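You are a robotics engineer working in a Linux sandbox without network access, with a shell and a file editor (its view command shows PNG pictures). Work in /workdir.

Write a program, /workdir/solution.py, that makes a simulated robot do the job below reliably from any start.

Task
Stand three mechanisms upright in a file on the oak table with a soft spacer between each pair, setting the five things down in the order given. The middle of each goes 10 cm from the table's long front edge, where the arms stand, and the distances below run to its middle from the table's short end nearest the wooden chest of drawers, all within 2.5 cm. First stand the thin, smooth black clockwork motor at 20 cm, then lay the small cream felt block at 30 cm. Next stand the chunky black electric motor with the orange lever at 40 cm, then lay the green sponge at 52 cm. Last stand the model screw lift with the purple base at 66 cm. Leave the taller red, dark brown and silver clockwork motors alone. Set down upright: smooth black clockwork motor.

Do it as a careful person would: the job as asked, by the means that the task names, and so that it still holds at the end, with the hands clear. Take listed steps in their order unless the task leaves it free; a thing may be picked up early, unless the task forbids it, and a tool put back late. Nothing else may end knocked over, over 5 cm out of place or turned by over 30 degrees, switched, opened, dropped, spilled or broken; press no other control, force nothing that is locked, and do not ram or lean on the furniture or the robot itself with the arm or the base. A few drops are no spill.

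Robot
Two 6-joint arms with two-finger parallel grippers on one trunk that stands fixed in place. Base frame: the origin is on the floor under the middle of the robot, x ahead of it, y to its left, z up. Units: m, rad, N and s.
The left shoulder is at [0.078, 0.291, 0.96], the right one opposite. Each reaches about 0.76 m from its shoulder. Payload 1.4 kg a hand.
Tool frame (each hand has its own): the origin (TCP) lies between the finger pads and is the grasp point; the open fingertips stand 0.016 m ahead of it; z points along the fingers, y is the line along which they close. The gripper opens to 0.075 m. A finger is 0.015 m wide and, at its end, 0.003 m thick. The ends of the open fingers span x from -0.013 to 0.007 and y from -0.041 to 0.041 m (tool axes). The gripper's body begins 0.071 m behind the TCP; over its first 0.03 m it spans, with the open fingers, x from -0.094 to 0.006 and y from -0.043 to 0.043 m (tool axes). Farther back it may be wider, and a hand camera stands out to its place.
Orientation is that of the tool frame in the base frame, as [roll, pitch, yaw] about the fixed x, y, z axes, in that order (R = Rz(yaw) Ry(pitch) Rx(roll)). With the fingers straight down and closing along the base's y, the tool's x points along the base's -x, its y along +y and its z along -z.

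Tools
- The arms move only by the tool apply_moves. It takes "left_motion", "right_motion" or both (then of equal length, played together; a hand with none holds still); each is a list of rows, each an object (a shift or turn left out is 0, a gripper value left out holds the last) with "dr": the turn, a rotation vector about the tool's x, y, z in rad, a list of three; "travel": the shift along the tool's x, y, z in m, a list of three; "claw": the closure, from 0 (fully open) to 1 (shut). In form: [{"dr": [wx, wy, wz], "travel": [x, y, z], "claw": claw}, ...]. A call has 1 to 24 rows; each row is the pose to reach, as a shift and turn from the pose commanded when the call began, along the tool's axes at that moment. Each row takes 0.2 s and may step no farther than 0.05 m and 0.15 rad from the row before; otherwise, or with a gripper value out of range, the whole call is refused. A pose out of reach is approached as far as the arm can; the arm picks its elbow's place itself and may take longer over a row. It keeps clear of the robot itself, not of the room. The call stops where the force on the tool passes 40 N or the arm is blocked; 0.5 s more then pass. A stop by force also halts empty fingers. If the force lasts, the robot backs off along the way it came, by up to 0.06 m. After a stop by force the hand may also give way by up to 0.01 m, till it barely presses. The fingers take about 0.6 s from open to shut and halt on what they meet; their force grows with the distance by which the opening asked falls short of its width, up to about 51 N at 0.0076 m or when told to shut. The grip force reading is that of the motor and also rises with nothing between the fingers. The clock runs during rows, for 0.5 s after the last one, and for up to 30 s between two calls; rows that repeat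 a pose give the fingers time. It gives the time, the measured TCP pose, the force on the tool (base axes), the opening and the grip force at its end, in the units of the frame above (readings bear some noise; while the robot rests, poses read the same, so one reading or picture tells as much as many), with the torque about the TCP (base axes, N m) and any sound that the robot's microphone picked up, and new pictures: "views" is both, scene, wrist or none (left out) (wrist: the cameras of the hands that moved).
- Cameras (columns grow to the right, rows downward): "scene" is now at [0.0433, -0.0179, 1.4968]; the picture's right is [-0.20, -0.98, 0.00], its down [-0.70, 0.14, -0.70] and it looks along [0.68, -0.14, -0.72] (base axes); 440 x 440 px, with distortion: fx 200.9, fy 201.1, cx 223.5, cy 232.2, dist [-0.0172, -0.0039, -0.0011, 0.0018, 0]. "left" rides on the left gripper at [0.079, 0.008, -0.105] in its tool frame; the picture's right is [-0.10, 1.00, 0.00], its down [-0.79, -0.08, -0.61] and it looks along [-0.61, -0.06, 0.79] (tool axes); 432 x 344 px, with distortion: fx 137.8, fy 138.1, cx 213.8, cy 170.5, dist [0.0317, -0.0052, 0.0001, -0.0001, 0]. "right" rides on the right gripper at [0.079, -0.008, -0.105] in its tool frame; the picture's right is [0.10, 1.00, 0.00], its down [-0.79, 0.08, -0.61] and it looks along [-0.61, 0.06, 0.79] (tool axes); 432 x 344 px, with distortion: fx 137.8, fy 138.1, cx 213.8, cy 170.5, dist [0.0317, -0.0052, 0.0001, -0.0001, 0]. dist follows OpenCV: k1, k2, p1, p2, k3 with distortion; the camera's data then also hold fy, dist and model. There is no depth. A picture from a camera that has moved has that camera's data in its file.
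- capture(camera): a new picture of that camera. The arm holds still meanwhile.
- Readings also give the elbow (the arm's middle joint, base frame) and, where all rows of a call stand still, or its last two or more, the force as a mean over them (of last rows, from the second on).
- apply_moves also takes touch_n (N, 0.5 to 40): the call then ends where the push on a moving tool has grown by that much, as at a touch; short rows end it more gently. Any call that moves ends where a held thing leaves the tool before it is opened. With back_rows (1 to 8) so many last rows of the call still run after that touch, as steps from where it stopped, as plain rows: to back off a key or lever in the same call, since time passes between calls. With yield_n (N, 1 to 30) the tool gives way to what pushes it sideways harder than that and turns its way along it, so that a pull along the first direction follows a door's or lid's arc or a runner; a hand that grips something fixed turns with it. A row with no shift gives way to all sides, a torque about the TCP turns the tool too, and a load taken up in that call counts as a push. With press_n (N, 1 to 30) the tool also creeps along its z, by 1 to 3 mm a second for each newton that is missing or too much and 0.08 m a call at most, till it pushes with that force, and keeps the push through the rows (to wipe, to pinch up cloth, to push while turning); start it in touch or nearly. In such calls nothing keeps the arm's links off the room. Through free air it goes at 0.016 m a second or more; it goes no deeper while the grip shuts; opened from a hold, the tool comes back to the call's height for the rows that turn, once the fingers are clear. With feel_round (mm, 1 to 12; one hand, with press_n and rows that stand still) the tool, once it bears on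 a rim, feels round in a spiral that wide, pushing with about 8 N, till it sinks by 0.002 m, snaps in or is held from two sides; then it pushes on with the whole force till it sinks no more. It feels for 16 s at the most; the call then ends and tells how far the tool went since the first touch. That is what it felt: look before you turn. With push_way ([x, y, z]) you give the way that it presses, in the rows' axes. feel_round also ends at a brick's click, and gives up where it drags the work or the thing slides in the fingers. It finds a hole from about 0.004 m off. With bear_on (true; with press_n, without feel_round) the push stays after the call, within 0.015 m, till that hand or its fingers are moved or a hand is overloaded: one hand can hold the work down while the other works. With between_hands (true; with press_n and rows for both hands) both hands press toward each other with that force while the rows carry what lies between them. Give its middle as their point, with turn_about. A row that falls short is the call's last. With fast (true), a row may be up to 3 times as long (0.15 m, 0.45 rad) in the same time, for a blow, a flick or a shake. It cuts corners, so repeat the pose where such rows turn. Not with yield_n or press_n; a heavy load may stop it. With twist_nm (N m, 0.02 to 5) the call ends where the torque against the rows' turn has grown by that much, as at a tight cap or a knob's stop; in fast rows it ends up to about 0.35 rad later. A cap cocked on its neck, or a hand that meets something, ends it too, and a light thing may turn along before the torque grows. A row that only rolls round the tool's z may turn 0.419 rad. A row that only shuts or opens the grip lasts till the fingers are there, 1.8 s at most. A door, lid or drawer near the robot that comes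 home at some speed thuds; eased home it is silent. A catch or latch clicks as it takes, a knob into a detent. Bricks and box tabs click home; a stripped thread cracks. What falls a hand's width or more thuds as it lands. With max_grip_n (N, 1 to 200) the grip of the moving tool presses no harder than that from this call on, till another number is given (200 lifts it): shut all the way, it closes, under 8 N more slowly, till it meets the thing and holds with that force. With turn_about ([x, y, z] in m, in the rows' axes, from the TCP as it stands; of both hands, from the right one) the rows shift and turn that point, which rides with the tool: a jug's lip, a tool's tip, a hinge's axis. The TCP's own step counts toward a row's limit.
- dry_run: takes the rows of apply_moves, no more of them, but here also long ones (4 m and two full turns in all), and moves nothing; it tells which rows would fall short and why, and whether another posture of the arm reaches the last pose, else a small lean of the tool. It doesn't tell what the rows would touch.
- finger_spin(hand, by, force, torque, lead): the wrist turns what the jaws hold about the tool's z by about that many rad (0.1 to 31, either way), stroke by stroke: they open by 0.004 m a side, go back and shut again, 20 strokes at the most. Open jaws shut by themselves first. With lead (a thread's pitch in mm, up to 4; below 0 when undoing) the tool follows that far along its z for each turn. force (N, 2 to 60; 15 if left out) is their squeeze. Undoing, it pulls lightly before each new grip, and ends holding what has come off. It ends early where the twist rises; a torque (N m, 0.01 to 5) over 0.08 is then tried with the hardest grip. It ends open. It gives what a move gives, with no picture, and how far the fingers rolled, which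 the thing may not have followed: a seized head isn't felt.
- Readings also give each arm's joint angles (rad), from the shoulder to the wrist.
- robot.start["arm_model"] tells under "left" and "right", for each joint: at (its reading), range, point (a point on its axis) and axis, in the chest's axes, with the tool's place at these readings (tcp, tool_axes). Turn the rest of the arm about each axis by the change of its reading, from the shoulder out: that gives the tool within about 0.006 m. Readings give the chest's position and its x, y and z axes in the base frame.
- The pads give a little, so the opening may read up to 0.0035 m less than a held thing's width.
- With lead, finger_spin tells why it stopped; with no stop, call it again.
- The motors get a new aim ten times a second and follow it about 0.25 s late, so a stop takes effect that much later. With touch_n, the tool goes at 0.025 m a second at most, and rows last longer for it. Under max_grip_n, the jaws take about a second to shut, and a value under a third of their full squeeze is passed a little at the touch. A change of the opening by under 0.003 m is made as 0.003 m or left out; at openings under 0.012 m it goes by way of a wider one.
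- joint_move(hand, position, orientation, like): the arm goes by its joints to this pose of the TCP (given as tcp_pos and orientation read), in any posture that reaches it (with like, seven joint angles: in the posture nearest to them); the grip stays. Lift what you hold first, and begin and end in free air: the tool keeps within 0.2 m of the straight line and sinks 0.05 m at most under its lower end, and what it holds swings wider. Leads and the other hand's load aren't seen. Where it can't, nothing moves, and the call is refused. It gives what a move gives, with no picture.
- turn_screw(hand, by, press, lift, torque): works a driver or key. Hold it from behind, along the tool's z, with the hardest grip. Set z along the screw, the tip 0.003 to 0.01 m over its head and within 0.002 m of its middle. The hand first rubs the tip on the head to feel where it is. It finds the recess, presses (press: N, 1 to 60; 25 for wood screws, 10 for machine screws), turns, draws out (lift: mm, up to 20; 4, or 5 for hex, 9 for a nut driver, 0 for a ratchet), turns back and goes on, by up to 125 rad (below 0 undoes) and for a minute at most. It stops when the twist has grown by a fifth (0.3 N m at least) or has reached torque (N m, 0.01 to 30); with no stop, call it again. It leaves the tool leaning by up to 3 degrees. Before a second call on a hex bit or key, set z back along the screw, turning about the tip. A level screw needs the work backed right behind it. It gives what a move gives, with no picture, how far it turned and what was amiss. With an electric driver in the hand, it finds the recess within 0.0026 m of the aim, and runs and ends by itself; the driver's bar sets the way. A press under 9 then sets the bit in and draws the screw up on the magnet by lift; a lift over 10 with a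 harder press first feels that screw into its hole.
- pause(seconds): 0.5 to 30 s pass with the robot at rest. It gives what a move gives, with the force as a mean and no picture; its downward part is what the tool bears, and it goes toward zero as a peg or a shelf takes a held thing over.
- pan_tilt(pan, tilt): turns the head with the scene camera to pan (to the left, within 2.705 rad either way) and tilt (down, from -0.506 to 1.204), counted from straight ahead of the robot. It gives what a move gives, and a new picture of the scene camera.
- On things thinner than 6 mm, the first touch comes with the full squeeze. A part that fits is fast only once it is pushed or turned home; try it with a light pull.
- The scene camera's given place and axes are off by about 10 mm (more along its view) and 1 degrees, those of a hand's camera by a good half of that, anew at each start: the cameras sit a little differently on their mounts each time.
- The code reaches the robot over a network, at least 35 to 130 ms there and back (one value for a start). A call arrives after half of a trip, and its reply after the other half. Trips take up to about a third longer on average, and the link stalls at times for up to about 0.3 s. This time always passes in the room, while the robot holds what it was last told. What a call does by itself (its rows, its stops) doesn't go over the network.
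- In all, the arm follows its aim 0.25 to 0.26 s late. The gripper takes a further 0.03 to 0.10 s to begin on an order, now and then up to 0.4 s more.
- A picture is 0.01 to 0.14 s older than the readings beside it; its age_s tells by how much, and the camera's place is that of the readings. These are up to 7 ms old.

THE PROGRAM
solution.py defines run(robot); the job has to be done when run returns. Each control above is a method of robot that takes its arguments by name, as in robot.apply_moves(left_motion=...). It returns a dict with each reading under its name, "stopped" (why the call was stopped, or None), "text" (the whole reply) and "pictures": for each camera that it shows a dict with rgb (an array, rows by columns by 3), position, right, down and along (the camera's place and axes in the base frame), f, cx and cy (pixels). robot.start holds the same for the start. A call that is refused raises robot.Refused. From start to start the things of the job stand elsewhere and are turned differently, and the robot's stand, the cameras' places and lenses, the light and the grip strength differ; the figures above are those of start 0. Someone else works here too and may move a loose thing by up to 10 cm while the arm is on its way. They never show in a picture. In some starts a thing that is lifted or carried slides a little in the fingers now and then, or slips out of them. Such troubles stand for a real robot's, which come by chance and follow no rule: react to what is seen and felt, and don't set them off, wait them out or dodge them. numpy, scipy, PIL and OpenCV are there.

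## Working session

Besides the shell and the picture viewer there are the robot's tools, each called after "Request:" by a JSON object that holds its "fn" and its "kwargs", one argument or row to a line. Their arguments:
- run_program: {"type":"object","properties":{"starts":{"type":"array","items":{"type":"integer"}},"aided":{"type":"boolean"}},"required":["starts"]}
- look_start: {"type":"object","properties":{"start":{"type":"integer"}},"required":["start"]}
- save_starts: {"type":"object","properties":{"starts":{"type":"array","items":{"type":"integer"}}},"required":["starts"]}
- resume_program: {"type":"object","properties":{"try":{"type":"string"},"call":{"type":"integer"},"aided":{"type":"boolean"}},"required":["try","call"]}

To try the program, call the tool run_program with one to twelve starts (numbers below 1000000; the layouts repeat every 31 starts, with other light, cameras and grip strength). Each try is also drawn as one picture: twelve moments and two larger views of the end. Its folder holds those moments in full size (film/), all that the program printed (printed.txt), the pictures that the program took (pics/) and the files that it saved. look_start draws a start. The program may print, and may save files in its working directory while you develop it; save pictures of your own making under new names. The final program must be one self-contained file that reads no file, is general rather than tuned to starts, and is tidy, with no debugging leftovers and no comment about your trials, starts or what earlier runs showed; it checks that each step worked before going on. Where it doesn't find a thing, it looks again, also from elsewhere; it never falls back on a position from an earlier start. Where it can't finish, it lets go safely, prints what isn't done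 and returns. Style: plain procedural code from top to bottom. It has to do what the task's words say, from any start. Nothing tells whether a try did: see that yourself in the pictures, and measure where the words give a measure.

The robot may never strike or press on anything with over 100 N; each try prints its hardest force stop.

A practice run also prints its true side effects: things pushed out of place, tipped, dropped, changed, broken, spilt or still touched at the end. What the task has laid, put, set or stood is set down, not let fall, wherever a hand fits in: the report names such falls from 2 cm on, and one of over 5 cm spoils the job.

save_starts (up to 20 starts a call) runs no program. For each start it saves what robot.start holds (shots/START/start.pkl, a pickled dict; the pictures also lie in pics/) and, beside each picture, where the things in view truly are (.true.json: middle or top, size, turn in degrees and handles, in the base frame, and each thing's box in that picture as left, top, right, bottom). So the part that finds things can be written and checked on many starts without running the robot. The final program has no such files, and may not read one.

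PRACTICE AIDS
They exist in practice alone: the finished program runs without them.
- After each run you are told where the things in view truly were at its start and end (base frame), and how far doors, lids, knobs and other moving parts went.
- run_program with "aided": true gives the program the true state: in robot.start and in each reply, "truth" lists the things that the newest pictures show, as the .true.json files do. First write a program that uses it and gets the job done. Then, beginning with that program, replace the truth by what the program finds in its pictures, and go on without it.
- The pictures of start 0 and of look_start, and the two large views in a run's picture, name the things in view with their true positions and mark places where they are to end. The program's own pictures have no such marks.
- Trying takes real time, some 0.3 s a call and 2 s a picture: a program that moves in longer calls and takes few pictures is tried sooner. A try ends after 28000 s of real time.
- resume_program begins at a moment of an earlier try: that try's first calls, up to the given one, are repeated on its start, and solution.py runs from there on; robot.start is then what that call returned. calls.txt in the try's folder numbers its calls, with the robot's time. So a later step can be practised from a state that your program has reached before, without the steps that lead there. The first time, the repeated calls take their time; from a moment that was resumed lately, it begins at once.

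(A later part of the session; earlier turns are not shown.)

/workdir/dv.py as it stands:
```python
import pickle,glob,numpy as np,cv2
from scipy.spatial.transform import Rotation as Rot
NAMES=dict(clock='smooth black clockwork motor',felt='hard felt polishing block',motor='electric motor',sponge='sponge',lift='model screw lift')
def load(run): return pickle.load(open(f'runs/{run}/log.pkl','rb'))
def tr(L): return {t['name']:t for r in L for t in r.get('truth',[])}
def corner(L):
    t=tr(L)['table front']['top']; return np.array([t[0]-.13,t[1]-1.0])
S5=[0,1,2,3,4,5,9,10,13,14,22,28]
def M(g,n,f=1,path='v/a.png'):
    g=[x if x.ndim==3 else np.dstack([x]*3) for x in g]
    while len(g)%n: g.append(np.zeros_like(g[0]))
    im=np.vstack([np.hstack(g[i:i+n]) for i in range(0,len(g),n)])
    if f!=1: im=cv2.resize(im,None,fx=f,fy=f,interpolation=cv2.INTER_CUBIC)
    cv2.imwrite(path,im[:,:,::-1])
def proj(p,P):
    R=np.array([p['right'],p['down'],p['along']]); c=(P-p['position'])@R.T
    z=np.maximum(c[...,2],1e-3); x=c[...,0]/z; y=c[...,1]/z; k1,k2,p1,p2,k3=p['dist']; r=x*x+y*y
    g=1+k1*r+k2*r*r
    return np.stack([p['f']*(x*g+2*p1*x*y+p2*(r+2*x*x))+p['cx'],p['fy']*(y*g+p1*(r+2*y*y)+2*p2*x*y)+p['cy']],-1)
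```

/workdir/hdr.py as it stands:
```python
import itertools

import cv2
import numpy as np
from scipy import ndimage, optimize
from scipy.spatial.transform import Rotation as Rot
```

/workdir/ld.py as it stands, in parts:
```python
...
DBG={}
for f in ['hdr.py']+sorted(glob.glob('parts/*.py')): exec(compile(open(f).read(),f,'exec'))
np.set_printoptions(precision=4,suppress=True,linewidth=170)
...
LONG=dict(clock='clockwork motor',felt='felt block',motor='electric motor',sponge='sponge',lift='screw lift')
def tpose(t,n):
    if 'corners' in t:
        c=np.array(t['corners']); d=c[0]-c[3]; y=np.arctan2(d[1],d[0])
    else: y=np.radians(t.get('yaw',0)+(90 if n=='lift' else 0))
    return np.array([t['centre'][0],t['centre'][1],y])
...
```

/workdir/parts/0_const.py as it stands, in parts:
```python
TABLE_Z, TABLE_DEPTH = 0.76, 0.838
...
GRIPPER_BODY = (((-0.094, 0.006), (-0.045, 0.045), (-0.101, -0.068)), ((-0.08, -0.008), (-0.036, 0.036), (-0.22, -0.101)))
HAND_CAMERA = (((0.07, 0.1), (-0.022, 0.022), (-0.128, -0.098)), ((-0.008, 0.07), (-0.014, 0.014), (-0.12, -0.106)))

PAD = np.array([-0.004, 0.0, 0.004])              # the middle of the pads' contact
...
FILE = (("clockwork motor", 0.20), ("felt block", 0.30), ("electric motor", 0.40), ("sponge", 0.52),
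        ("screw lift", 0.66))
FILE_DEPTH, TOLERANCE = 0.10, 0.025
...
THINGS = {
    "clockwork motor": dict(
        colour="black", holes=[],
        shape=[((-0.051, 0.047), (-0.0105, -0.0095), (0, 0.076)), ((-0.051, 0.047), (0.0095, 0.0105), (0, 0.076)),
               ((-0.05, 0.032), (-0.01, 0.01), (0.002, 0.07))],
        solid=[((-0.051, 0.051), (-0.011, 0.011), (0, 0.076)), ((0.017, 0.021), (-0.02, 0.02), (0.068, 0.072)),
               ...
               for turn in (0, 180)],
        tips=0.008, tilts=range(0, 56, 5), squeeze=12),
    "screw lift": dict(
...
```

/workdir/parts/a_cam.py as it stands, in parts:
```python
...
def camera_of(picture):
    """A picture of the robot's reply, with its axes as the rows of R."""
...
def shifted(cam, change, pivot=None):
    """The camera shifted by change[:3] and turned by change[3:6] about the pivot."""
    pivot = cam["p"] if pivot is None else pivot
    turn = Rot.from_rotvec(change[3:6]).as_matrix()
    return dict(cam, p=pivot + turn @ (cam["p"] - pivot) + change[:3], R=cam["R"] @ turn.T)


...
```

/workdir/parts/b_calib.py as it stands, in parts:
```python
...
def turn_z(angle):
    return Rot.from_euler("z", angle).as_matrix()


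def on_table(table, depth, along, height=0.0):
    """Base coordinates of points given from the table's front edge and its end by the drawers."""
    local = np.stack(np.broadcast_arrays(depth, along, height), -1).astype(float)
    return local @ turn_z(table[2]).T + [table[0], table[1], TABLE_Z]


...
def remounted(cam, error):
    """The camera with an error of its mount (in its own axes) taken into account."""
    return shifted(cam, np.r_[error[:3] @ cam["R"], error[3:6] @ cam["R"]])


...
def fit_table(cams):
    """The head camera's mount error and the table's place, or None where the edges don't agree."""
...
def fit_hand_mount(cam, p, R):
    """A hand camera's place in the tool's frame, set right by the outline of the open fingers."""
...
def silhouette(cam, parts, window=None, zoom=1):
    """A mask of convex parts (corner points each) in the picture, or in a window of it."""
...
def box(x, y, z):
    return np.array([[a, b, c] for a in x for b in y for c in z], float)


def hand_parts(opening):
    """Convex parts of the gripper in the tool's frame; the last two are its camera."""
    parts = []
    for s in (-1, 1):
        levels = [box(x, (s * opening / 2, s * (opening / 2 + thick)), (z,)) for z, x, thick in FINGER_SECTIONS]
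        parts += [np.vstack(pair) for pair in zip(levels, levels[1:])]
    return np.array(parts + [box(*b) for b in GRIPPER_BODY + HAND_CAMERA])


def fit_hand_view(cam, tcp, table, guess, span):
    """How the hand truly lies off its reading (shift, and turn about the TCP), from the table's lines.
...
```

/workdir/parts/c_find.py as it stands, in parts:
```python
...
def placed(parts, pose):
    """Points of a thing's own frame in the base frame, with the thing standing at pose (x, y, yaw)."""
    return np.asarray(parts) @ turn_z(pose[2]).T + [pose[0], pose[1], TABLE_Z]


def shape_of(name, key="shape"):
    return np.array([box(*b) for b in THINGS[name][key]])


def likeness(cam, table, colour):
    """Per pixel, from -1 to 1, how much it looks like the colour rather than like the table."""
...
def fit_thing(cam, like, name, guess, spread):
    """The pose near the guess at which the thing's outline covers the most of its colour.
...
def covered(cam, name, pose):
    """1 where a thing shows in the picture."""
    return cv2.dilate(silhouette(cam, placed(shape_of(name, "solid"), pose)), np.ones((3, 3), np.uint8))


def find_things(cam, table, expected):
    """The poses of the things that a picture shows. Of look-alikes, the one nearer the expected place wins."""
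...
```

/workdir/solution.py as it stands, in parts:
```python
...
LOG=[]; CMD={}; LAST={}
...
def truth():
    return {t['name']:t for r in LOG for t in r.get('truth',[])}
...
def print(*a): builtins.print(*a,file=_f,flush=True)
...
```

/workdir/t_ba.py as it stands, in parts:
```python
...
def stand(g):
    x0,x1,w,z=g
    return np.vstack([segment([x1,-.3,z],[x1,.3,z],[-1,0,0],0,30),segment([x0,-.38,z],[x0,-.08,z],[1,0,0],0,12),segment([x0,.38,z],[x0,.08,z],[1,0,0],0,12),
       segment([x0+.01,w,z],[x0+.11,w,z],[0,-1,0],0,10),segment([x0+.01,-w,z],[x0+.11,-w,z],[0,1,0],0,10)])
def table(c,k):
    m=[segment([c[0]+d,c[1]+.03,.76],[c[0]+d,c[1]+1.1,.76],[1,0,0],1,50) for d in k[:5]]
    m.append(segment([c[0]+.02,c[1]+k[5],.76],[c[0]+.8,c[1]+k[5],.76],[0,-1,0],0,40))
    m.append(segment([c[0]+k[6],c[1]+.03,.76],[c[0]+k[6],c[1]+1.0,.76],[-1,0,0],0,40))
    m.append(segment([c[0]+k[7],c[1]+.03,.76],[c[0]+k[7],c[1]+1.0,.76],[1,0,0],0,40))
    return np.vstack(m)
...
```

```bash
cd /workdir; cat > parts/d_plan.py <<'E'
# ---------------------------------------------------------------- planning

def tool_axes(yaw, tilt):
    """The tool's axes with the fingers pointing down, tilted forward, and the hand turned about the vertical."""
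    return Rot.from_euler("ZY", [yaw, -tilt]).as_matrix() @ np.diag([-1.0, 1.0, -1.0])


def hand_pose(stance):
    """The tool's pose for a stance: the pads' x, y and z, the hand's yaw and its tilt."""
    R = tool_axes(stance[3], stance[4])
    return stance[:3] - R @ PAD, R


def as_read(job, hand, stance):
    """What the hand's readings say when it truly is in this stance."""
    p, R = hand_pose(stance)
    error = job["error"][hand]
    return p - error[:3], Rot.from_rotvec(-error[3:]).as_matrix() @ R


def strain(job, hand, stance):
    """0 where the arm reaches the stance with ease, 1 at the limit of its joints, inf beyond."""
    arm = job["arms"][hand]
    p, R = as_read(job, hand, stance)
    p = p - job["chest"]
    points, axes, zero = (np.array(arm[key], float) for key in ("point", "axis", "at"))
    low, high = np.array(arm["range"]).T
    q = np.array([np.arctan2(p[1] - points[0, 1], p[0] - points[0, 0]), 0.5, 0, 1.5, 0.6, 1.57, 0])
    for _ in range(20):
        turn, shift, joints = np.eye(3), np.zeros(3), []
        for point, axis, angle in zip(points, axes, q - zero):
            joints.append((turn @ point + shift, turn @ axis))
            own = cv2.Rodrigues(axis * angle)[0]
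            shift, turn = shift + turn @ (point - own @ point), turn @ own
        tcp = turn @ arm["tcp"] + shift
        miss = np.r_[p - tcp, 0.3 * cv2.Rodrigues(R @ arm["tool_axes"] @ turn.T)[0].ravel()]
        if np.linalg.norm(miss) < 0.001:
            spare = np.minimum(q - low, high - q)[high > low].min()
            return max(0.0, 1 - spare / 0.2, 1 - (q[3] - 0.25) / 0.6)
        centres, ways = np.array(joints).transpose(1, 0, 2)
        slope = np.vstack([np.cross(ways, tcp - centres).T, 0.3 * ways.T]) * (high > low)
        step = slope.T @ np.linalg.solve(slope @ slope.T + 1e-4 * np.eye(6), miss)
        q = np.clip(q + step * min(1, 0.5 / np.abs(step).max()), low, high)
    return np.inf


def surface(parts):
    """Points on the faces of convex parts with eight corners each."""
    points = []
    for corners in np.reshape(parts, (-1, 2, 2, 2, 3)):
        lengths = [np.linalg.norm(np.diff(corners, axis=i), axis=-1).max() for i in range(3)]
        grid = box(*(np.linspace(0, 1, int(length / (0.005 + 0.15 * min(lengths))) + 2) for length in lengths))
        grid = grid[((grid == 0) | (grid == 1)).any(axis=1)]
        points.append(np.einsum("ia,ib,ic,abcd->id", *(np.c_[1 - w, w] for w in grid.T), corners, optimize=True))
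    return np.vstack(points)


@functools.cache
def hand_surface(opening):
    return surface(hand_parts(opening))


@functools.cache
def thing_surface(name):
    return surface(shape_of(name, "solid"))


def clearance(points, poses):
    """The least distance, up to 0.03, from points to the things at these poses; negative inside one."""
    least = 0.03
    for name, pose in poses.items():
        low, high = np.array(THINGS[name]["solid"]).transpose(2, 0, 1)
        local = (points - [pose[0], pose[1], TABLE_Z]) @ turn_z(pose[2])
        local = local[((local > low.min(axis=0) - least) & (local < high.max(axis=0) + least)).all(axis=1)]
        if len(local):
            out = np.maximum(low - local[:, None], local[:, None] - high)
            least = min(least, (np.linalg.norm(np.maximum(out, 0), axis=2) + np.minimum(out.max(axis=2), 0)).min())
    return least


def hand_room(stances, opening, poses):
    """The clearance of the hand in these stances from the things, and of its camera from the table."""
    room = 0.03
    for p, R in map(hand_pose, stances):
        camera = box(*HAND_CAMERA[0]) @ R[2] + p[2]
        room = min(room, clearance(hand_surface(round(opening, 3)) @ R.T + p, poses), camera.min() - TABLE_Z)
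    return room


def stance_at(grip, pose):
    """The stance of a hand that has this grip on a thing standing at the pose."""
    return np.r_[placed(grip["pad"], pose), (pose[2] + grip["turn"] + np.pi) % (2 * np.pi) - np.pi, grip["tilt"]]


def stood_off(name, stance, share=1.0):
    """The stance from which the hand comes in: from above, or for the lift from in front of its frame."""
    if name == "screw lift":
        return stance + share * np.r_[turn_z(stance[3]) @ [-0.06, 0, 0.012], 0, np.radians(52) - stance[4]]
    height = max(b[2][1] for b in THINGS[name]["solid"])
    return stance + share * np.array([0, 0, 2 * (height - THINGS[name]["tips"] + 0.01), 0, 0])


def overhead(stance):
    """The stance above this one, at the height at which the hand travels over everything."""
    return np.r_[stance[:2], 0.99, stance[3], min(stance[4], np.radians(45))]


def way_in(name, stance):
    off = stood_off(name, stance)
    return [stance, stood_off(name, stance, 0.25), stood_off(name, stance, 0.55), off, 0.7 * off + 0.3 * overhead(off)]


def lack(room):
    """The cost of having only so much clearance."""
    return 1000 * max(0.014 - room, 0) + 3000 * max(0.005 - room, 0)


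def grips_for(name, pose, others):
    """The ways of taking a thing, as (cost, grip), the cheapest first."""
    thing, options = THINGS[name], []
    for (x, y, turn, width), tilt in itertools.product(thing["grips"], np.radians(thing["tilts"])):
        height = thing["tips"] + 0.011 * np.sin(tilt) + 0.012 * np.cos(tilt)
        grip = dict(pad=np.array([x, y, height]), turn=np.radians(turn), tilt=tilt, width=width)
        stance = stance_at(grip, pose)
        if abs(stance[3]) > np.radians(110):
            continue
        skew = abs((turn + 45) % 90 - 45)
        cost = (0.2 * skew + 150 * abs(x - thing["grips"][0][0]) + 1.5 * abs(stance[3]) + 60 * width
                + 2 * abs(tilt - np.radians(max(25, thing["tilts"][0]))))
        for gap in (0.007,) if name == "screw lift" else (0.014, 0.0075):
            opening = min(width + 2 * gap, 0.075)
            room = hand_room(way_in(name, stance), opening, others)
            own = hand_room(way_in(name, stance)[:3], opening, {name: pose})
            options.append((cost + lack(room) + lack(own + 0.008) + 300 * (0.014 - gap), dict(grip, opening=opening)))
            if room > 0.014 or opening == width + 0.015:
                break
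    return sorted(options, key=lambda option: option[0])


def load_room(name, grip, pose, height, others):
    """The clearance of a thing that is carried at this height, and of the hand that holds it."""
    stance = stance_at(grip, pose) + [0, 0, height, 0, 0]
    return min(clearance(placed(thing_surface(name), pose) + [0, 0, height], others),
               hand_room([stance], grip["width"], others))


def landing(job, hand, name, grip, goal, others):
    """The best pose to set the thing down in, near the goal and square to the table, as (cost, pose)."""
    options = []
    for yaw, dx, dy in itertools.product((0, 12, -12, 25, -25, 40, -40), (0, 0.009, -0.009), (0, 0.009, -0.009)):
        square = np.round(grip["turn"] / (np.pi / 2)) * np.pi / 2
        pose = np.r_[goal[:2] + [dx, dy], job["table"][2] + np.radians(yaw) - square]
        options.append((0.15 * abs(yaw) + 400 * np.hypot(dx, dy), pose))
    best = (np.inf, None)
    for cost, pose in sorted(options, key=lambda option: option[0]):
        if cost >= best[0]:
            break
        way = way_in(name, stance_at(grip, pose))
        cost += lack(min(hand_room(way, grip["opening"], others), load_room(name, grip, pose, 0, others) + 0.006))
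        if cost < best[0]:
            cost += 8 * max(strain(job, hand, stance) for stance in (way[0], way[3], overhead(way[3])))
            best = min(best, (cost, pose), key=lambda option: option[0])
    return best


def route(job, hand, name, grip, start, end, others):
    """The lowest clear way to carry a thing, as (cost, height, poses on the way)."""
    end = np.r_[end[:2], start[2] + stance_at(grip, end)[3] - stance_at(grip, start)[3]]
    tightest = min(load_room(name, grip, pose, 0.012, others) for pose in (start, end))
    corners = [None] + [np.array([x, y, yaw]) for yaw in (start[2], end[2]) for x, y in (
        (start[0], end[1]), (end[0], start[1]), (start[0] + 0.03, end[1]), (start[0] - 0.03, start[1]))]
    options = [(150 * (height - 0.012) + (corner is not None), height, corner)
               for height in (0.012, 0.03, 0.045, 0.085, 0.16) for corner in corners]
    best = (np.inf, None, None)
    for cost, height, corner in sorted(options, key=lambda option: option[0]):
        if cost >= best[0]:
            break
        stops = [start, end] if corner is None else [start, corner, end]
        room = 0.03
        for a, b in zip(stops, stops[1:]):
            for pose in np.linspace(a, b, int((np.linalg.norm((b - a)[:2]) + 0.1 * abs(b[2] - a[2])) / 0.015) + 2):
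                room = min(room, load_room(name, grip, pose, height, others)) if room > 0 else room
        cost += lack(room) - lack(tightest) if room > min(0, tightest - 0.001) else np.inf
        if cost < best[0] and all(strain(job, hand, stance_at(grip, p) + [0, 0, height, 0, 0]) < 2 for p in stops):
            best = (cost, height, stops[1:])
    return best


def plan_transfer(job, name, goal):
    """The best hand, grip and way to bring a thing to the goal, or None."""
    pose = job["poses"][name]
    others = {other: p for other, p in job["poses"].items() if other != name}
    best, tried = dict(cost=60), 0
    for grip_cost, grip in grips_for(name, pose, others):
        if grip_cost >= best["cost"] or tried > 25:
            break
        way = way_in(name, stance_at(grip, pose))
        for hand in sorted(HANDS, key=lambda h: -HANDS[h] * pose[1]):
            cost = grip_cost + 8 * strain(job, hand, way[0])
            if cost < best["cost"]:
                cost = grip_cost + 8 * max(strain(job, hand, s) for s in (way[0], way[3], overhead(way[3])))
            if cost < best["cost"]:
                tried += 1
                extra, end = landing(job, hand, name, grip, goal, others)
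                cost += extra
            if cost < best["cost"]:
                extra, height, stops = route(job, hand, name, grip, pose, end, others)
                if cost + extra < best["cost"]:
                    best = dict(cost=cost + extra, hand=hand, grip=grip, height=height, stops=stops)
    return best if "hand" in best else None
E
sed -i '1i import functools' hdr.py
cat >> parts/0_const.py <<'E'
HANDS = {"left": 1, "right": -1}
E
cat > t_plan.py <<'E'
from ld import *
import json,time,sys
def layout(s):
    T={}
    for f in glob.glob(f'shots/{s}/**/*.true.json',recursive=True):
        d=json.load(open(f)); d=d if isinstance(d,list) else d.get('things',d)
        for t in d: T[t['name']]=t
    t=T['table front']['top']; table=np.array([t[0]-.13,t[1]-1,0])
    P={LONG[n]:tpose(T[NAMES[n]],n) for n in NAMES}; P['scale']=table+[.39,.115,0]
    return table,P
d=pickle.load(open('shots/0/start.pkl','rb'))
def show(table,P):
    job=dict(arms=d['arm_model'],chest=np.array(d['chest position']),error={h:np.zeros(6) for h in HANDS},table=table,poses=P); o=''; t0=time.time()
    for name,a in FILE:
        g=on_table(table,.1,a); p=plan_transfer(job,name,g); oth={k:v for k,v in P.items() if k!=name}
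        if p is None: o+=' | NONE'; P[name]=np.r_[g[:2],0]; continue
        st=stance_at(p['grip'],P[name]); room=hand_room(way_in(name,st),p['grip']['opening'],oth); P[name]=p['stops'][-1]
        o+=f" |{p['cost']:3.0f} {p['hand'][0]} t{np.degrees(st[4]):2.0f} r{room*1000:2.0f} h{p['height']*100:.0f}{'c'*(len(p['stops'])-1)}"
        if name=='felt block': o+=f" y{np.degrees(st[3]):.0f}"
        if name in('sponge',): o+=f" x{p['grip']['pad'][0]*1000:.0f}"
        if name in('screw lift',): o+=f" y{np.degrees(P[name][2]):.0f}"
        if np.hypot(*(P[name][:2]-g[:2]))>.001: o+='*'
    return f'{time.time()-t0:3.0f}s'+o
if __name__=='__main__':
  for s in (map(int,sys.argv[1:]) if sys.argv[1:] else range(31)): print(f'{s:2d}',show(*layout(s)),flush=True)
E
python t_plan.py
```

```text
 0   4s |  1 r t25 r30 h1 |  4 r t30 r30 h1 y-10 |  2 l t35 r30 h1 | 23 r t45 r23 h8 x-25 |  8 l t64 r21 h1 y0
 1   9s |  1 r t25 r30 h1 | 11 l t40 r10 h1 y12 |  2 l t25 r30 h1 | 24 r t45 r23 h8 x-25 |  8 l t64 r21 h1 y0
 2  10s |  1 r t25 r30 h1 |  3 r t30 r22 h1 y3 |  2 l t25 r30 h1 | 20 r t45 r23 h8 x-25 |  7 l t64 r21 h1 y0
 3  17s |  1 r t25 r30 h1 |  4 r t30 r30 h1 y1 |  2 l t25 r30 h1 | 19 r t40 r14 h8 x0 |  7 l t64 r21 h1 y0
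 4   5s |  1 r t25 r30 h1 |  5 r t35 r30 h1 y26 |  2 l t25 r30 h1 | 13 l t45 r23 h1c x0 |  7 l t64 r21 h1 y0
 5  12s |  1 r t25 r20 h1 | 39 l t30 r 0 h4 y0 |  2 l t25 r30 h1 | 20 l t40 r14 h4c x-25 |  8 l t64 r21 h1 y0
 6  10s |  1 r t25 r30 h1 | 57 r t35 r-4 h1c y0 |  2 l t25 r30 h1 | 13 r t35 r26 h3c x-25 |  7 l t64 r21 h1 y0
 7  20s |  1 r t25 r14 h1 |  4 r t35 r30 h1 y-9 |  2 l t30 r30 h1 | 19 r t40 r14 h8 x0 |  7 l t64 r21 h1 y0
 8   9s |  1 r t25 r30 h1 |  3 r t30 r17 h1 y-2 |  2 l t25 r30 h1 | 11 r t35 r26 h3c x0 |  7 l t64 r21 h1 y0
 9   6s |  1 r t25 r30 h1 |  4 r t40 r30 h1 y31 |  2 l t35 r30 h1 | 28 r t40 r14 h8 x-25 |  7 l t64 r21 h1 y0
10   7s |  1 r t25 r30 h1 |  3 r t25 r30 h1 y32 |  2 l t35 r30 h1 | 16 r t45 r23 h8 x0 |  7 l t64 r21 h1 y0
11   5s |  1 r t25 r30 h1 |  4 r t40 r30 h1 y11 |  2 l t30 r30 h1 | 21 r t45 r21 h8 x-25 |  9 l t64 r21 h1 y0
12  10s |  1 r t25 r30 h1 | 58 l t40 r-3 h1 y-16 |  2 l t35 r30 h1 | 21 r t40 r14 h8 x-25 |  7 l t64 r21 h1 y0
13  10s |  1 r t25 r30 h1 |  3 r t25 r30 h1 y25 |  2 l t25 r30 h1 | 26 r t45 r 7 h8 x-12 |  7 l t64 r21 h1 y0
14   2s |  1 r t25 r30 h1 |  5 l t40 r12 h1 y6 |  2 l t25 r30 h1 | NONE | NONE
15   2s |  1 r t25 r30 h1 |  3 r t40 r30 h1 y6 |  2 l t25 r30 h1 | NONE |  7 l t64 r21 h1 y0
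16   5s |  1 r t25 r30 h1 |  4 r t35 r30 h1 y-1 |  2 l t30 r30 h1 | 23 r t45 r12 h8 x-12 |  7 l t64 r21 h1 y0
17   7s |  1 r t25 r30 h1 |  3 r t30 r30 h1 y-8 |  2 l t35 r30 h1 | 17 r t45 r23 h8 x0 |  7 l t64 r21 h1 y0
18   8s |  1 r t25 r30 h1 |  4 r t25 r30 h1 y17 |  2 l t35 r30 h1 | 17 r t45 r17 h8 x0 |  7 l t64 r21 h1 y0
19   5s |  1 r t25 r30 h1 |  5 r t35 r29 h1 y46 |  2 l t25 r30 h1 | 37 r t40 r12 h8 x-25 |  7 l t64 r21 h1 y0
20   3s |  1 r t25 r30 h1 | 13 r t30 r12 h1 y31 |  3 r t40 r30 h1 | NONE |  7 l t64 r21 h1 y0
21   7s |  1 r t25 r30 h1 |  4 r t25 r30 h1 y66 |  2 l t25 r30 h1 | 21 r t40 r14 h8 x-25 | NONE
22   3s |  1 r t30 r30 h1 | NONE |  3 l t45 r30 h1 | 30 r t45 r 9 h8 x-25 |  7 l t64 r21 h1 y0
23  11s |  1 r t25 r22 h1 |  5 l t30 r19 h1 y-29 |  2 l t25 r30 h1 | 18 l t40 r14 h4c x-25 |  8 l t64 r21 h1 y0
24   2s |  1 r t25 r24 h1 |  4 r t25 r18 h1 y49 |  2 l t35 r30 h1 | 47 r t45 r-2 h1 x0 |  7 l t64 r21 h1 y0
25  12s |  1 r t25 r30 h1 |  3 r t25 r19 h1 y35 |  2 l t25 r30 h1 | 15 r t45 r21 h8 x0 |  7 l t64 r21 h1 y0
26   7s |  1 r t25 r30 h1 |  3 r t35 r30 h1 y-2 |  2 l t30 r30 h1 | 22 r t45 r11 h8 x0 |  8 l t64 r21 h1 y0
27  11s |  1 r t25 r30 h1 |  4 r t40 r18 h1 y-10 |  2 l t25 r30 h1 | 19 r t45 r 6 h8 x-12 |  7 l t64 r21 h1 y0
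28   3s |  2 r t35 r30 h1 |  4 r t40 r30 h1 y32 |  2 l t35 r30 h1 | NONE |  7 l t64 r21 h1 y0
29  11s |  1 r t25 r30 h1 |  3 r t30 r30 h1 y-2 |  2 l t25 r30 h1 | 13 r t45 r16 h4c x0 |  7 l t64 r21 h1 y0
30  23s |  1 r t25 r30 h1 | 19 r t45 r 6 h1c y15 |  2 l t30 r30 h1 | 26 l t45 r 9 h8 x-12 |  7 l t64 r21 h1 y0
```

```bash
cd /workdir; cat > t_dbg.py <<'E'
from t_plan import *
def J(s):
    table,P=layout(s); return dict(arms=d['arm_model'],chest=np.array(d['chest position']),error={h:np.zeros(6) for h in HANDS},table=table,poses=P)
if __name__=='__main__':
  for s in (5,6,12,22,24,30):
    job=J(s); P=job['poses']; print(s,job['table'][:2],{k[:4]:(v-job['table']).round(3).tolist() for k,v in P.items() if k[:2]!='sc'})
  for s,n in ((14,'sponge'),(15,'sponge'),(20,'sponge'),(28,'sponge'),(22,'felt block'),(14,'screw lift'),(21,'screw lift')):
    job=J(s); pose=job['poses'][n]; o=[]
    for x,y,turn in {'sponge':[(-.025,0,0),(-.025,0,12),(-.03,0,20),(-.03,0,-20)],'felt block':[(0,0,0),(-.015,0,0),(0,0,90),(0,0,-90)],'screw lift':[(.038,.0295,0),(.038,-.0295,0)]}[n]:
        for h in HANDS:
          for t in range(20,91,2):
            if strain(job,h,stance_at(dict(pad=np.array([x,y,.07 if y else .028]),turn=np.radians(turn),tilt=np.radians(t)),pose))<1.1: o.append(f'{h[0]}{turn}:{t}'); break
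    print(s,n,pose.round(3),o)
E
python t_dbg.py
```

```text
5 [ 0.28 -0.35] {'cloc': [0.23, 0.267, 0.0], 'felt': [0.25, 0.4, 0.0], 'elec': [0.23, 0.472, 0.0], 'spon': [0.28, 0.327, 0.0]}
6 [ 0.28 -0.4 ] {'cloc': [0.211, 0.221, 0.0], 'felt': [0.25, 0.4, 0.0], 'elec': [0.203, 0.467, 0.0], 'spon': [0.267, 0.322, 0.0]}
12 [ 0.33 -0.4 ] {'cloc': [0.169, 0.276, 0.0], 'felt': [0.247, 0.424, -0.279], 'elec': [0.22, 0.502, 0.0], 'spon': [0.284, 0.298, 0.0]}
22 [ 0.38 -0.4 ] {'cloc': [0.192, 0.214, 0.0], 'felt': [0.243, 0.334, 0.803], 'elec': [0.201, 0.464, 0.0], 'spon': [0.307, 0.252, 0.0]}
24 [ 0.33 -0.45] {'cloc': [0.155, 0.278, 0.0], 'felt': [0.146, 0.351, 0.855], 'elec': [0.19, 0.525, 0.0], 'spon': [0.257, 0.388, 0.0]}
30 [ 0.33 -0.35] {'cloc': [0.17, 0.2, 0.0], 'felt': [0.248, 0.378, 0.262], 'elec': [0.209, 0.476, 0.0], 'spon': [0.207, 0.295, 0.0]}
14 sponge [0.675 0.008 0.   ] ['l0:44', 'r0:46', 'l12:50', 'r12:44', 'l20:54', 'r20:42', 'l-20:40', 'r-20:58']
15 sponge [ 0.685 -0.112  0.   ] ['l0:82', 'r0:34', 'r12:32', 'r20:32', 'l-20:62', 'r-20:38']
20 sponge [ 0.682 -0.08   0.   ] ['l0:64', 'r0:36', 'r12:34', 'r20:34', 'l-20:54', 'r-20:42']
28 sponge [ 0.723 -0.149  0.   ] ['r0:40', 'r12:40', 'r20:38', 'r-20:44']
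22 felt block [ 0.623 -0.066  0.803] ['r0:30', 'r0:26', 'l-90:44', 'r-90:70']
14 screw lift [0.717 0.323 0.   ] ['l0:52', 'l0:50']
21 screw lift [0.722 0.257 0.   ] ['l0:52', 'l0:54']
```

```bash
cd /workdir; python - <<'E'
s=open('/workdir/parts/0_const.py').read()
s=s.replace("HAND_CAMERA = (((0.07, 0.1), (-0.022, 0.022), (-0.128, -0.098)), ((-0.008, 0.07), (-0.014, 0.014), (-0.12, -0.106)))",
"CAMERA_STALK = ((-0.008, 0.08), (-0.014, 0.014), (-0.119, -0.107))\nCAMERA_HEAD = ((0.085, 0.0, -0.113), (0.012, 0.02, 0.012), -0.66)     # middle, half sizes, turn about y")
s=s.replace("tips=0.008, tilts=range(0, 56, 5)","tips=0.01, tilts=range(0, 56, 5)")
open('/workdir/parts/0_const.py','w').write(s)
s=open('/workdir/parts/b_calib.py').read()
s=s.replace("    return np.array(parts + [box(*b) for b in GRIPPER_BODY + HAND_CAMERA])","""    middle, half, turn = CAMERA_HEAD
    head = Rot.from_euler("y", turn).apply(box(*((-h, h) for h in half))) + middle
    return np.array(parts + [box(*b) for b in GRIPPER_BODY] + [box(*CAMERA_STALK), head])""")
open('/workdir/parts/b_calib.py','w').write(s)
s=open('/workdir/parts/d_plan.py').read()
s=s.replace('''        camera = box(*HAND_CAMERA[0]) @ R[2] + p[2]
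        room = min(room, clearance(hand_surface(round(opening, 3)) @ R.T + p, poses), camera.min() - TABLE_Z)
''','''        points = hand_surface(round(opening, 3))
        lowest = (points[points[:, 2] < -0.08] @ R[2]).min() + p[2]
        room = min(room, clearance(points @ R.T + p, poses), lowest - TABLE_Z)
''')
a=s.index("def overhead"); b=s.index("def lack")
s=s[:a]+'''def overhead(hand, stance):
    """A stance above this one, in easy reach, at the height at which the hand travels over everything."""
    shoulder = np.array([SHOULDER[0], HANDS[hand] * SHOULDER[1]])
    out = stance[:2] - shoulder
    return np.r_[shoulder + out * min(1, 0.48 / np.linalg.norm(out)), 0.99, stance[3], min(stance[4], np.radians(45))]


def way_in(name, stance):
    return [stood_off(name, stance, share) for share in (0, 0.25, 0.55, 1)]


def risen(stance):
    return stance + [0, 0, 0.04, 0, 0]


def arm_cost(job, hand, name, stance, opening, poses):
    """The cost of the arm's strain at a stance, and of its way there from overhead."""
    off = stood_off(name, stance)
    top = overhead(hand, off)
    cost = 0.0
    for place in (stance, risen(off), top):
        cost = max(cost, 6 * strain(job, hand, place))
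        if cost == np.inf:
            return cost
    return cost + lack(hand_room(np.linspace(risen(off), top, 5)[:-1], opening, poses))


'''+s[b:]
s=s.replace('''        way = way_in(name, stance_at(grip, pose))
        cost += lack(min(hand_room(way, grip["opening"], others), load_room(name, grip, pose, 0, others) + 0.006))
        if cost < best[0]:
            cost += 8 * max(strain(job, hand, stance) for stance in (way[0], way[3], overhead(way[3])))
            best = min(best, (cost, pose), key=lambda option: option[0])
''','''        stance = stance_at(grip, pose)
        cost += lack(min(hand_room(way_in(name, stance), grip["opening"], others),
                         load_room(name, grip, pose, 0, others) + 0.006))
        if cost < best[0]:
            cost += arm_cost(job, hand, name, stance, grip["opening"], dict(others, **{name: pose}))
            best = min(best, (cost, pose), key=lambda option: option[0])
''')
s=s.replace("(0.012, 0.03, 0.045, 0.085, 0.16)","(0.012, 0.03, 0.042, 0.055, 0.085, 0.16)")
s=s.replace('''        way = way_in(name, stance_at(grip, pose))
        for hand in sorted(HANDS, key=lambda h: -HANDS[h] * pose[1]):
            cost = grip_cost + 8 * strain(job, hand, way[0])
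            if cost < best["cost"]:
                cost = grip_cost + 8 * max(strain(job, hand, s) for s in (way[0], way[3], overhead(way[3])))
''','''        for hand in sorted(HANDS, key=lambda h: -HANDS[h] * pose[1]):
            cost = grip_cost + arm_cost(job, hand, name, stance_at(grip, pose), grip["opening"], job["poses"])
''').replace("tried > 25","tried > (25 if \"hand\" in best else 80)")
open('/workdir/parts/d_plan.py','w').write(s)
E
echo 'SHOULDER = (0.078, 0.291)' >> parts/0_const.py; sed -i "s/if name in('sponge',): o+=f\" x{p\['grip'\]\['pad'\]\[0\]\*1000:.0f}\"/if name in('sponge',): o+=f\" x{p['grip']['pad'][0]*1000:.0f} y{np.degrees(P[name][2]):.0f}\"/" t_plan.py; (python t_plan.py 5 6 12 14 15 20 > v/p1.txt & python t_plan.py 21 22 24 28 30 9 0 > v/p2.txt; wait); cat v/p1.txt v/p2.txt
```

```text
 5  13s |  1 r t25 r20 h1 | 17 r t40 r13 h6 y90 |  2 l t25 r30 h1 | 10 l t40 r17 h4c x0 y0 |  6 l t68 r16 h1 y0
 6  17s |  1 r t25 r30 h1 | 12 r t45 r15 h6 y90 |  2 l t25 r30 h1 | 15 l t40 r22 h4c x-12 y0 |  5 l t68 r16 h1 y0
12  20s |  1 r t25 r30 h1 | 11 r t50 r10 h1 y74 |  2 l t30 r30 h1 | 15 r t40 r28 h8 x0 y0 |  5 l t68 r16 h1 y0
14   3s |  1 r t25 r30 h1 |  4 l t30 r13 h1 y6 |  2 l t25 r30 h1 | 17 l t50 r19 h1c x-12 y0 |  5 l t68 r16 h1 y0
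15  20s |  1 r t25 r30 h1 |  3 r t30 r30 h1 y6 |  2 l t25 r30 h1 | 15 r t50 r21 h8 x0 y0 |  5 l t68 r16 h1 y0
20   8s |  1 r t25 r30 h1 |  5 r t25 r21 h1 y31 |  2 r t30 r30 h1 | 15 r t50 r21 h6 x0 y0 |  5 l t68 r16 h1 y0
21  15s |  1 r t25 r30 h1 |  4 r t25 r30 h1 y66 |  2 l t25 r30 h1 | 15 r t40 r24 h8 x0 y0 |  5 l t68 r16 h1 y0
22  11s |  1 r t25 r30 h1 | 15 r t45 r 5 h1 y46 |  2 l t35 r30 h1 | 16 r t50 r13 h8 x0 y0 |  5 l t68 r16 h1 y0
24   6s |  1 r t25 r24 h1 |  4 r t25 r18 h1 y49 |  2 l t35 r30 h1 | 23 r t25 r14 h8 x-25 y12 |  5 l t68 r16 h1 y0
28  10s |  1 r t30 r30 h1 |  3 r t30 r30 h1 y32 |  2 l t30 r30 h1 | 21 r t50 r12 h8 x-12 y0 |  5 l t68 r16 h1 y0
30  14s |  1 r t25 r30 h1 | 13 l t40 r 8 h1c y15 |  2 l t30 r30 h1 | 11 l t40 r14 h4c x0 y0 |  5 l t68 r16 h1 y0
 9  14s |  1 r t25 r30 h1 |  3 r t30 r30 h1 y31 |  2 l t30 r30 h1 | 17 r t40 r22 h8 x0 y12 |  5 l t68 r16 h1 y0
 0  23s |  1 r t25 r30 h1 |  4 r t30 r30 h1 y-10 |  2 l t35 r30 h1 | 15 r t50 r21 h8 x0 y0 |  5 l t68 r16 h1 y0
```

```bash
cd /workdir; sed -i 's/np.linalg.norm(out)), 0.99,/np.linalg.norm(out)), TRAVEL_Z,/' parts/d_plan.py
cat >> parts/0_const.py <<'E'
TRAVEL_Z, FULL_OPENING = 1.01, 0.075
PARKED = {"left": np.array([0.2, 0.62, TRAVEL_Z, 0.52, 0]), "right": np.array([0.15, -0.6, TRAVEL_Z, -0.52, 0])}
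HEAD_VIEWS = ((0.0, 1.0), (0.35, 1.1), (-0.35, 0.9))
E
cat > parts/e_move.py <<'E'
# ---------------------------------------------------------------- moving and looking

def reading(job, hand):
    reply = job["reply"]
    return np.array(reply[hand + "_tcp_pos"]), Rot.from_euler("xyz", reply[hand + "_orientation"]).as_matrix()


def play(job, hand, rows, **options):
    """Runs rows with one hand. False where they were stopped; the hand's aim is then where it stands."""
    job["reply"] = job["robot"].apply_moves(**{hand + "_motion": rows}, **options)
    if job["reply"]["stopped"] or np.linalg.norm(reading(job, hand)[0] - job["aim"][hand][0]) > 0.035:
        job["aim"][hand], job["trim"][hand] = reading(job, hand), np.zeros(3)
        return False
    return True


def move(job, hand, p, R, step):
    """Takes the hand's aim along a straight line, easing in and out."""
    from_p, from_R = job["aim"][hand]
    shift, turn = (p - from_p) @ from_R, Rot.from_matrix(from_R.T @ R).as_rotvec()
    count = int(np.clip(np.ceil(max(np.linalg.norm(shift), np.linalg.norm(turn) / 3) / step), 1, 23))
    shares = np.minimum(np.arange(1, count + 2) / count, 1)
    shares = shares * shares * (3 - 2 * shares)
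    job["aim"][hand] = (p, R)
    return play(job, hand, [dict(travel=(shift * s).tolist(), dr=(turn * s).tolist()) for s in shares])


def steer(job, hand, stance, step=0.02, trims=0):
    """Brings the hand to a stance, then trims its aim by what the soft joints leave over. False where held up."""
    p, R = as_read(job, hand, stance)
    job["stance"][hand] = stance
    while move(job, hand, p + job["trim"][hand], R, step):
        miss = p - reading(job, hand)[0]
        if trims == 0 or np.linalg.norm(miss * [1, 1.5, 0.8]) < 0.002:
            return np.linalg.norm(miss) < 0.025
        job["trim"][hand] = job["trim"][hand] + np.clip(0.8 * miss, -0.008, 0.008)
        trims -= 1
    return False


def travel(job, hand, stance):
    """Swings the empty hand to a stance at travelling height."""
    p, R = as_read(job, hand, stance)
    job["trim"][hand], job["stance"][hand] = np.zeros(3), stance
    try:
        job["reply"] = job["robot"].joint_move(hand=hand, position=p.tolist(), like=job["reply"][hand + "_joint angles"],
                                               orientation=Rot.from_matrix(R).as_euler("xyz").tolist())
    except job["robot"].Refused:
        return move(job, hand, p, R, 0.03)
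    job["aim"][hand] = reading(job, hand) if job["reply"]["stopped"] else (p, R)
    return not job["reply"]["stopped"]


def set_fingers(job, hand, opening, squeeze=200):
    """Opens or shuts the fingers and returns the width at which they then stand."""
    claw = float(np.clip(1 - opening / FULL_OPENING, 0, 1))
    play(job, hand, [dict(claw=claw)] * 3, max_grip_n=squeeze)
    return job["reply"][hand + "_grip_width"]


def hand_view(job, hand):
    """A picture of a hand's camera at its true place. It also renews what is known of the hand's error."""
    play(job, hand, [{}], views="wrist")
    p, R = reading(job, hand)
    cam = camera_of(job["reply"]["pictures"][hand])
    opening = job["reply"][hand + "_grip_width"]
    if job["mount"][hand] is None and opening > FULL_OPENING - 0.001:
        job["mount"][hand] = fit_hand_mount(cam, p, R)
    if job["mount"][hand] is not None:
        cam.update(p=p + R @ job["mount"][hand][0], R=job["mount"][hand][1] @ R.T)
    free = 1.0 - cv2.dilate(silhouette(cam, hand_parts(opening)[:-3] @ R.T + p), np.ones((5, 5), np.uint8))
    cam["free"] = free
    for name, pose in job["poses"].items():
        if (placed(shape_of(name, "solid"), pose) - cam["p"]).dot(cam["R"][2]).min() > 0.005:
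            cam["free"] = cam["free"] * (1 - covered(shifted(cam, job["error"][hand], p), name, pose))
    error, count = fit_hand_view(cam, p, job["table"], job["error"][hand], 3 if job["known"][hand] else 8)
    DBG["line"] = (error, count)
    if count >= (50 if job["known"][hand] else 80):
        job["error"][hand], job["known"][hand] = error, True
    return dict(shifted(cam, job["error"][hand], p), free=free)


def refit(job, cam, name):
    """A thing's pose in a close view, or None where it no longer stands where it was."""
    pose = job["poses"][name]
    hidden = np.zeros(cam["grey"].shape, np.uint8)
    for other, place in job["poses"].items():
        if other != name and (placed(shape_of(other, "solid"), place) - cam["p"]).dot(cam["R"][2]).min() > 0.005:
            hidden |= covered(cam, other, place)
    like = likeness(cam, job["table"], THINGS[name]["colour"]) * cam["free"] * (hidden <= covered(cam, name, pose))
    found, match, shown = fit_thing(cam, like.astype(np.float32), name, pose, np.array([0.006, 0.006, 0.06]))
    DBG["fit"] = (found - pose, match, shown)
    if match < 0.35 or np.linalg.norm((found - pose)[:2]) > 0.028 or abs(found[2] - pose[2]) > 0.25:
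        return None
    return found


def calibrate(job):
    """Parks the arms, then finds the table and how the head's camera and the hands truly lie."""
    robot = job["robot"]
    for hand in HANDS:
        p, R = reading(job, hand)
        move(job, hand, np.r_[p[:2], max(p[2], TRAVEL_Z)], R, 0.03)
        travel(job, hand, PARKED[hand])
    for aside in (0.0, 0.12, -0.12):
        cams = [camera_of(robot.pan_tilt(pan=pan + aside, tilt=tilt)["pictures"]["scene"]) for pan, tilt in HEAD_VIEWS]
        fit = fit_table(cams) or fit_table(cams[1:])
        if fit:
            job["head_error"], job["table"] = fit
            break
    else:
        return False
    for hand, side in HANDS.items():
        for y, tilt in ((0.2, 0.35), (0.1, 0.55), (0.3, 0.15)):
            if not job["known"][hand] or job["mount"][hand] is None:
                travel(job, hand, np.array([job["table"][0] + 0.1, side * y, TRAVEL_Z, 0, tilt]))
                hand_view(job, hand)
        travel(job, hand, PARKED[hand])
    return True


def survey(job):
    """Finds the things with the head's camera, and missing ones from elsewhere. Returns those still missing."""
    expected = dict({name: goal_of(job, name) for name, _ in FILE}, scale=on_table(job["table"], 0.3, 0.1))
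    expected.update(job["poses"])
    job["poses"] = {}
    for view in HEAD_VIEWS + tuple(HANDS):
        if view in HANDS:
            travel(job, view, np.array([job["table"][0] + 0.08, HANDS[view] * 0.15, TRAVEL_Z, 0, 0.35]))
            cam = hand_view(job, view)
            travel(job, view, PARKED[view])
        else:
            picture = job["robot"].pan_tilt(pan=view[0], tilt=view[1])["pictures"]["scene"]
            cam = remounted(camera_of(picture), job["head_error"])
            cam["free"] = np.ones_like(cam["grey"])
        job["poses"] = {**find_things(cam, job["table"], expected), **job["poses"]}
        missing = [name for name, _ in FILE if name not in job["poses"]]
        if not missing:
            break
    for name, close in job["seen_close"].items():      # a hand's camera tells the depth better
        if name in job["poses"] and (np.abs(job["poses"][name] - close)[:2] < [0.02, 0.012]).all():
            job["poses"][name][0] = close[0]
    return missing


def goal_of(job, name):
    return on_table(job["table"], FILE_DEPTH, dict(FILE)[name])[:2]
E
cat > parts/f_job.py <<'E'
# ---------------------------------------------------------------- the job

def holds(job, hand, grip):
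    return job["reply"][hand + "_grip_width"] > grip["held"] - max(0.005, 0.25 * grip["held"])


def take(job, name, hand, grip):
    """Closes in on a thing by sight and grips it. False where it has moved or the grip isn't right."""
    stance = stance_at(grip, job["poses"][name])
    off = stood_off(name, stance)
    if not travel(job, hand, overhead(hand, off)):
        return False
    set_fingers(job, hand, grip["opening"])
    if not steer(job, hand, risen(off), 0.03):
        return False
    for share in (1.0, 0.55, 0.0):
        if not steer(job, hand, stood_off(name, stance, share), 0.008, 2):
            return False
        pose = refit(job, hand_view(job, hand), name)
        if pose is None:
            return False
        if share == 1.0 and abs(pose[1] - job["poses"][name][1]) < 0.012:
            job["error"][hand][1] -= pose[1] - job["poses"][name][1]    # the planks don't show an error along them
            pose[1] = job["poses"][name][1]
        job["poses"][name] = job["seen_close"][name] = pose
        stance = stance_at(grip, pose)
        if share < 1.0 and not steer(job, hand, stood_off(name, stance, share), 0.008, 3 if share else 1):
            return False
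    p, R = reading(job, hand)
    pad = (p + job["error"][hand][:3] + R @ PAD - [pose[0], pose[1], TABLE_Z]) @ turn_z(pose[2])
    across = turn_z(grip["turn"])[:, 1]
    grip["pad"] = pad - across * ((pad - grip["pad"]) @ across)
    grip["held"] = set_fingers(job, hand, 0.0, THINGS[name]["squeeze"])
    return -(0.03 if name == "sponge" else 0.006) < grip["held"] - grip["width"] < 0.006


def carry(job, name, hand, grip, height, stops):
    """Lifts the gripped thing and carries it to just above the last stop. False where it is lost."""
    legs = [(job["poses"][name], height, 0.006, 2)] + [(pose, height, 0.012, 0) for pose in stops]
    for pose, above, step, trims in legs + [(stops[-1], 0.01, 0.008, 2)]:
        if not steer(job, hand, stance_at(grip, pose) + [0, 0, above, 0, 0], step, trims) or not holds(job, hand, grip):
            return False
        job["poses"][name] = pose.copy()
    return True


def lower(job, hand, height):
    """Lets the hand sink in small steps till the table takes the load, with its pads at about this height."""
    p, R = as_read(job, hand, np.r_[job["stance"][hand][:2], height, job["stance"][hand][3:]])
    heights = [reading(job, hand)[0][2]]
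    while len(heights) < 80:
        stride = 0.003 if heights[-1] - p[2] < 0.03 else 0.008
        job["trim"][hand] = job["trim"][hand] - [0, 0, stride]
        steer(job, hand, job["stance"][hand])
        heights.append(reading(job, hand)[0][2])
        wait = 3 if heights[-1] - p[2] < 0.006 else 7
        if heights[-1] < p[2] - 0.009 or (len(heights) > wait and heights[-1 - wait] - heights[-1] < 0.001 * wait):
            break
    job["trim"][hand] = job["trim"][hand] + [0, 0, 0.005]
    steer(job, hand, job["stance"][hand])


def let_go(job, name, hand, grip):
    """Sets down what the hand still holds, opens it and draws it back to where it came in from."""
    if "held" in grip and job["reply"][hand + "_grip_width"] > 0.003:
        lower(job, hand, TABLE_Z + grip["pad"][2])
    if "held" in grip:
        set_fingers(job, hand, grip["opening"])
    p, R = reading(job, hand)
    stance = np.r_[p + job["error"][hand][:3] + R @ PAD, job["stance"][hand][3:]]
    job["trim"][hand] = job["aim"][hand][0] - as_read(job, hand, stance)[0]
    steer(job, hand, stood_off(name, stance), 0.008, 1)


def transfer(job, name, plan):
    """Carries out a plan and parks the hand. True where the thing was set down at the plan's end."""
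    hand, grip = plan["hand"], dict(plan["grip"])
    done = take(job, name, hand, grip) and carry(job, name, hand, grip, plan["height"], plan["stops"])
    job["seen_close"].pop(name, None)
    let_go(job, name, hand, grip)
    if done:
        pose = refit(job, hand_view(job, hand), name)
        if pose is not None:
            job["poses"][name] = job["seen_close"][name] = pose
    off = job["stance"][hand]
    steer(job, hand, risen(off), 0.02)
    steer(job, hand, overhead(hand, off), 0.03)
    set_fingers(job, hand, FULL_OPENING)
    travel(job, hand, PARKED[hand])
    return done


def arrange(job):
    """Sets the things down one after the other. Returns why it couldn't go on, or None."""
    if not calibrate(job):
        return "the table's edges weren't found"
    tries = {name: 0 for name, _ in FILE}
    while True:
        missing = survey(job)
        if missing:
            return "can't see the " + " or the ".join(missing)
        for index, (name, _) in enumerate(FILE[:job["done"]]):
            if np.linalg.norm(job["poses"][name][:2] - goal_of(job, name)) > 0.8 * TOLERANCE:
                job["done"] = min(job["done"], index)
        if job["done"] == len(FILE):
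            return None
        name = FILE[job["done"]][0]
        tries[name] += 1
        if tries[name] > 6:
            return "the " + name + " wouldn't go to its place"
        plan = plan_transfer(job, name, goal_of(job, name))
        if plan is None:
            return "there is no clear way to move the " + name
        if transfer(job, name, plan):
            job["done"] += 1


def run(robot):
    start = robot.start
    job = dict(robot=robot, reply=start, arms=start["arm_model"], chest=np.array(start["chest position"]),
               poses={}, seen_close={}, stance={}, done=0,
               error={hand: np.zeros(6) for hand in HANDS}, trim={hand: np.zeros(3) for hand in HANDS},
               mount=dict.fromkeys(HANDS), known=dict.fromkeys(HANDS, False))
    job["aim"] = {hand: reading(job, hand) for hand in HANDS}
    problem = arrange(job)
    if problem:
        print("Not done:", ", ".join(name for name, _ in FILE[job["done"]:]), "-", problem)
    else:
        print("All five things are in their places.")
E
cat > devtail.py <<'E'


# ======== dev logging (not in the final file)
import pickle, time, traceback
DBG = {}; LOG = []; _f = open('out.txt', 'w'); _J = {}
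np.set_printoptions(precision=3, suppress=True, linewidth=200)
def P(*a): print(*a, file=_f, flush=True)
def mm(v): return '[' + ' '.join(f'{1000*x:.0f}' for x in v) + ']'
def dg(v): return '[' + ' '.join(f'{57.3*x:.1f}' for x in v) + ']'
class Proxy:
    def __init__(s, r): s._r = r; s.n = 0; s.truth = {}
    def __getattr__(s, k):
        v = getattr(s._r, k)
        if k in ('apply_moves', 'joint_move', 'pan_tilt', 'capture', 'pause'):
            def f(**kw):
                s.n += 1
                try: r = v(**kw)
                except s._r.Refused as e: P('  REFUSED', k, e); raise
                for t in r.get('truth', []): s.truth[t['name']] = t
                if r.get('stopped'): P('  STOPPED', s.n, r['stopped'])
                for l in r['text'].split('\n'):
                    if any(w in l for w in ('sound', 'short', 'heard')): P('  TEXT', s.n, l[:200])
                return r
            return f
        return v
def wrap(name, after):
    g = globals()[name]
    def f(*a, **k):
        t = time.process_time(); r = g(*a, **k); after(r, time.process_time() - t, *a, **k); return r
    globals()[name] = f
def _steer(r, t, job, hand, stance, step=0, trims=0):
    p, R = reading(job, hand); q, Q = as_read(job, hand, stance); e = job['reply']
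    P(f"   s{job['robot'].n} {mm(stance[:3])} miss{mm(p-q)} trim{mm(job['trim'][hand])} rot{dg(Rot.from_matrix(R@Q.T).as_rotvec())} F{np.round(e[hand+'_contact_force']).astype(int)} w{e[hand+'_grip_width']*1000:.1f}", '' if r else 'FAIL')
def _view(r, t, job, hand):
    e, n = DBG['line']; P(f"  view{len(LOG)} c{job['robot'].n} {hand} err{mm(e[:3])}{dg(e[3:])} n{n}", '' if job['mount'][hand] else 'NOMOUNT')
    c = dict(r, rgb=r['rgb'].astype('u1'), free=r['free'].astype('u1')); del c['grey']
    LOG.append(dict(cam=c, hand=hand, poses={k: v.copy() for k, v in job['poses'].items()}, table=job['table'], read=reading(job, hand), error=job['error'][hand].copy(), n=n, opening=job['reply'][hand+'_grip_width']))
def _refit(r, t, job, cam, name):
    d, m, s = DBG['fit']; LOG[-1].update(name=name, found=job['poses'][name] + d); P(f"  refit {name} d{mm(d[:2])}{dg(d[2:])} match {m:.2f} shown {s:.2f}", 'LOST' if r is None else '')
def _survey(r, t, job):
    P(f"survey c{job['robot'].n} t{job['reply']['time_s']:.0f}", ' '.join(f"{k[:5]}{mm(v[:2]-job['table'][:2])}{57.3*v[2]:.0f}/{DBG[k]:.2f}" for k, v in job['poses'].items()), r or '')
def _plan(r, t, job, name, goal):
    if r is None: P('plan', name, 'NONE'); return
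    g = r['grip']; P(f"plan {name} {t:.0f}s cost {r['cost']:.0f} {r['hand']} pad{mm(g['pad'])} turn/tilt{dg([g['turn'], g['tilt']])} open{g['opening']*1000:.0f} h{r['height']*1000:.0f} stops", [(mm(s[:2]-job['table'][:2]), round(57.3*s[2])) for s in r['stops']])
def _take(r, t, job, name, hand, grip): P(f" take c{job['robot'].n} {name} {r} held {grip.get('held')} pad{mm(grip['pad'])}")
def _carry(r, t, job, name, hand, *a): P(f" carry c{job['robot'].n} {r} w {job['reply'][hand+'_grip_width']}")
for _n, _a in dict(steer=_steer, hand_view=_view, refit=_refit, survey=_survey, plan_transfer=_plan, take=_take, carry=_carry).items(): wrap(_n, _a)
wrap('calibrate', lambda r, t, job: P('calibrated', r, mm(job['table']) if r else ''))
_run = run
def run(robot):
    try: _run(Proxy(robot))
    except Exception: P(traceback.format_exc()); print('CRASH')
    finally: pickle.dump(LOG, open('log.pkl', 'wb'))
E
cat > build.py <<'E'
import glob,sys,re
s=open('hdr.py').read()+''.join(('\n\n' if i else '')+open(f).read() for i,f in enumerate(sorted(glob.glob('parts/*.py'))))
if 'final' in sys.argv: s=re.sub(r'(?m)^ *DBG\[.*\n','',s)
else: s+=open('devtail.py').read()+(open(sys.argv[1]).read() if len(sys.argv)>1 else '')
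open('solution.py','w').write(s); compile(s,'solution.py','exec'); print(len(s.split('\n')),'lines')
E
python build.py
```

```text
1021 lines
```

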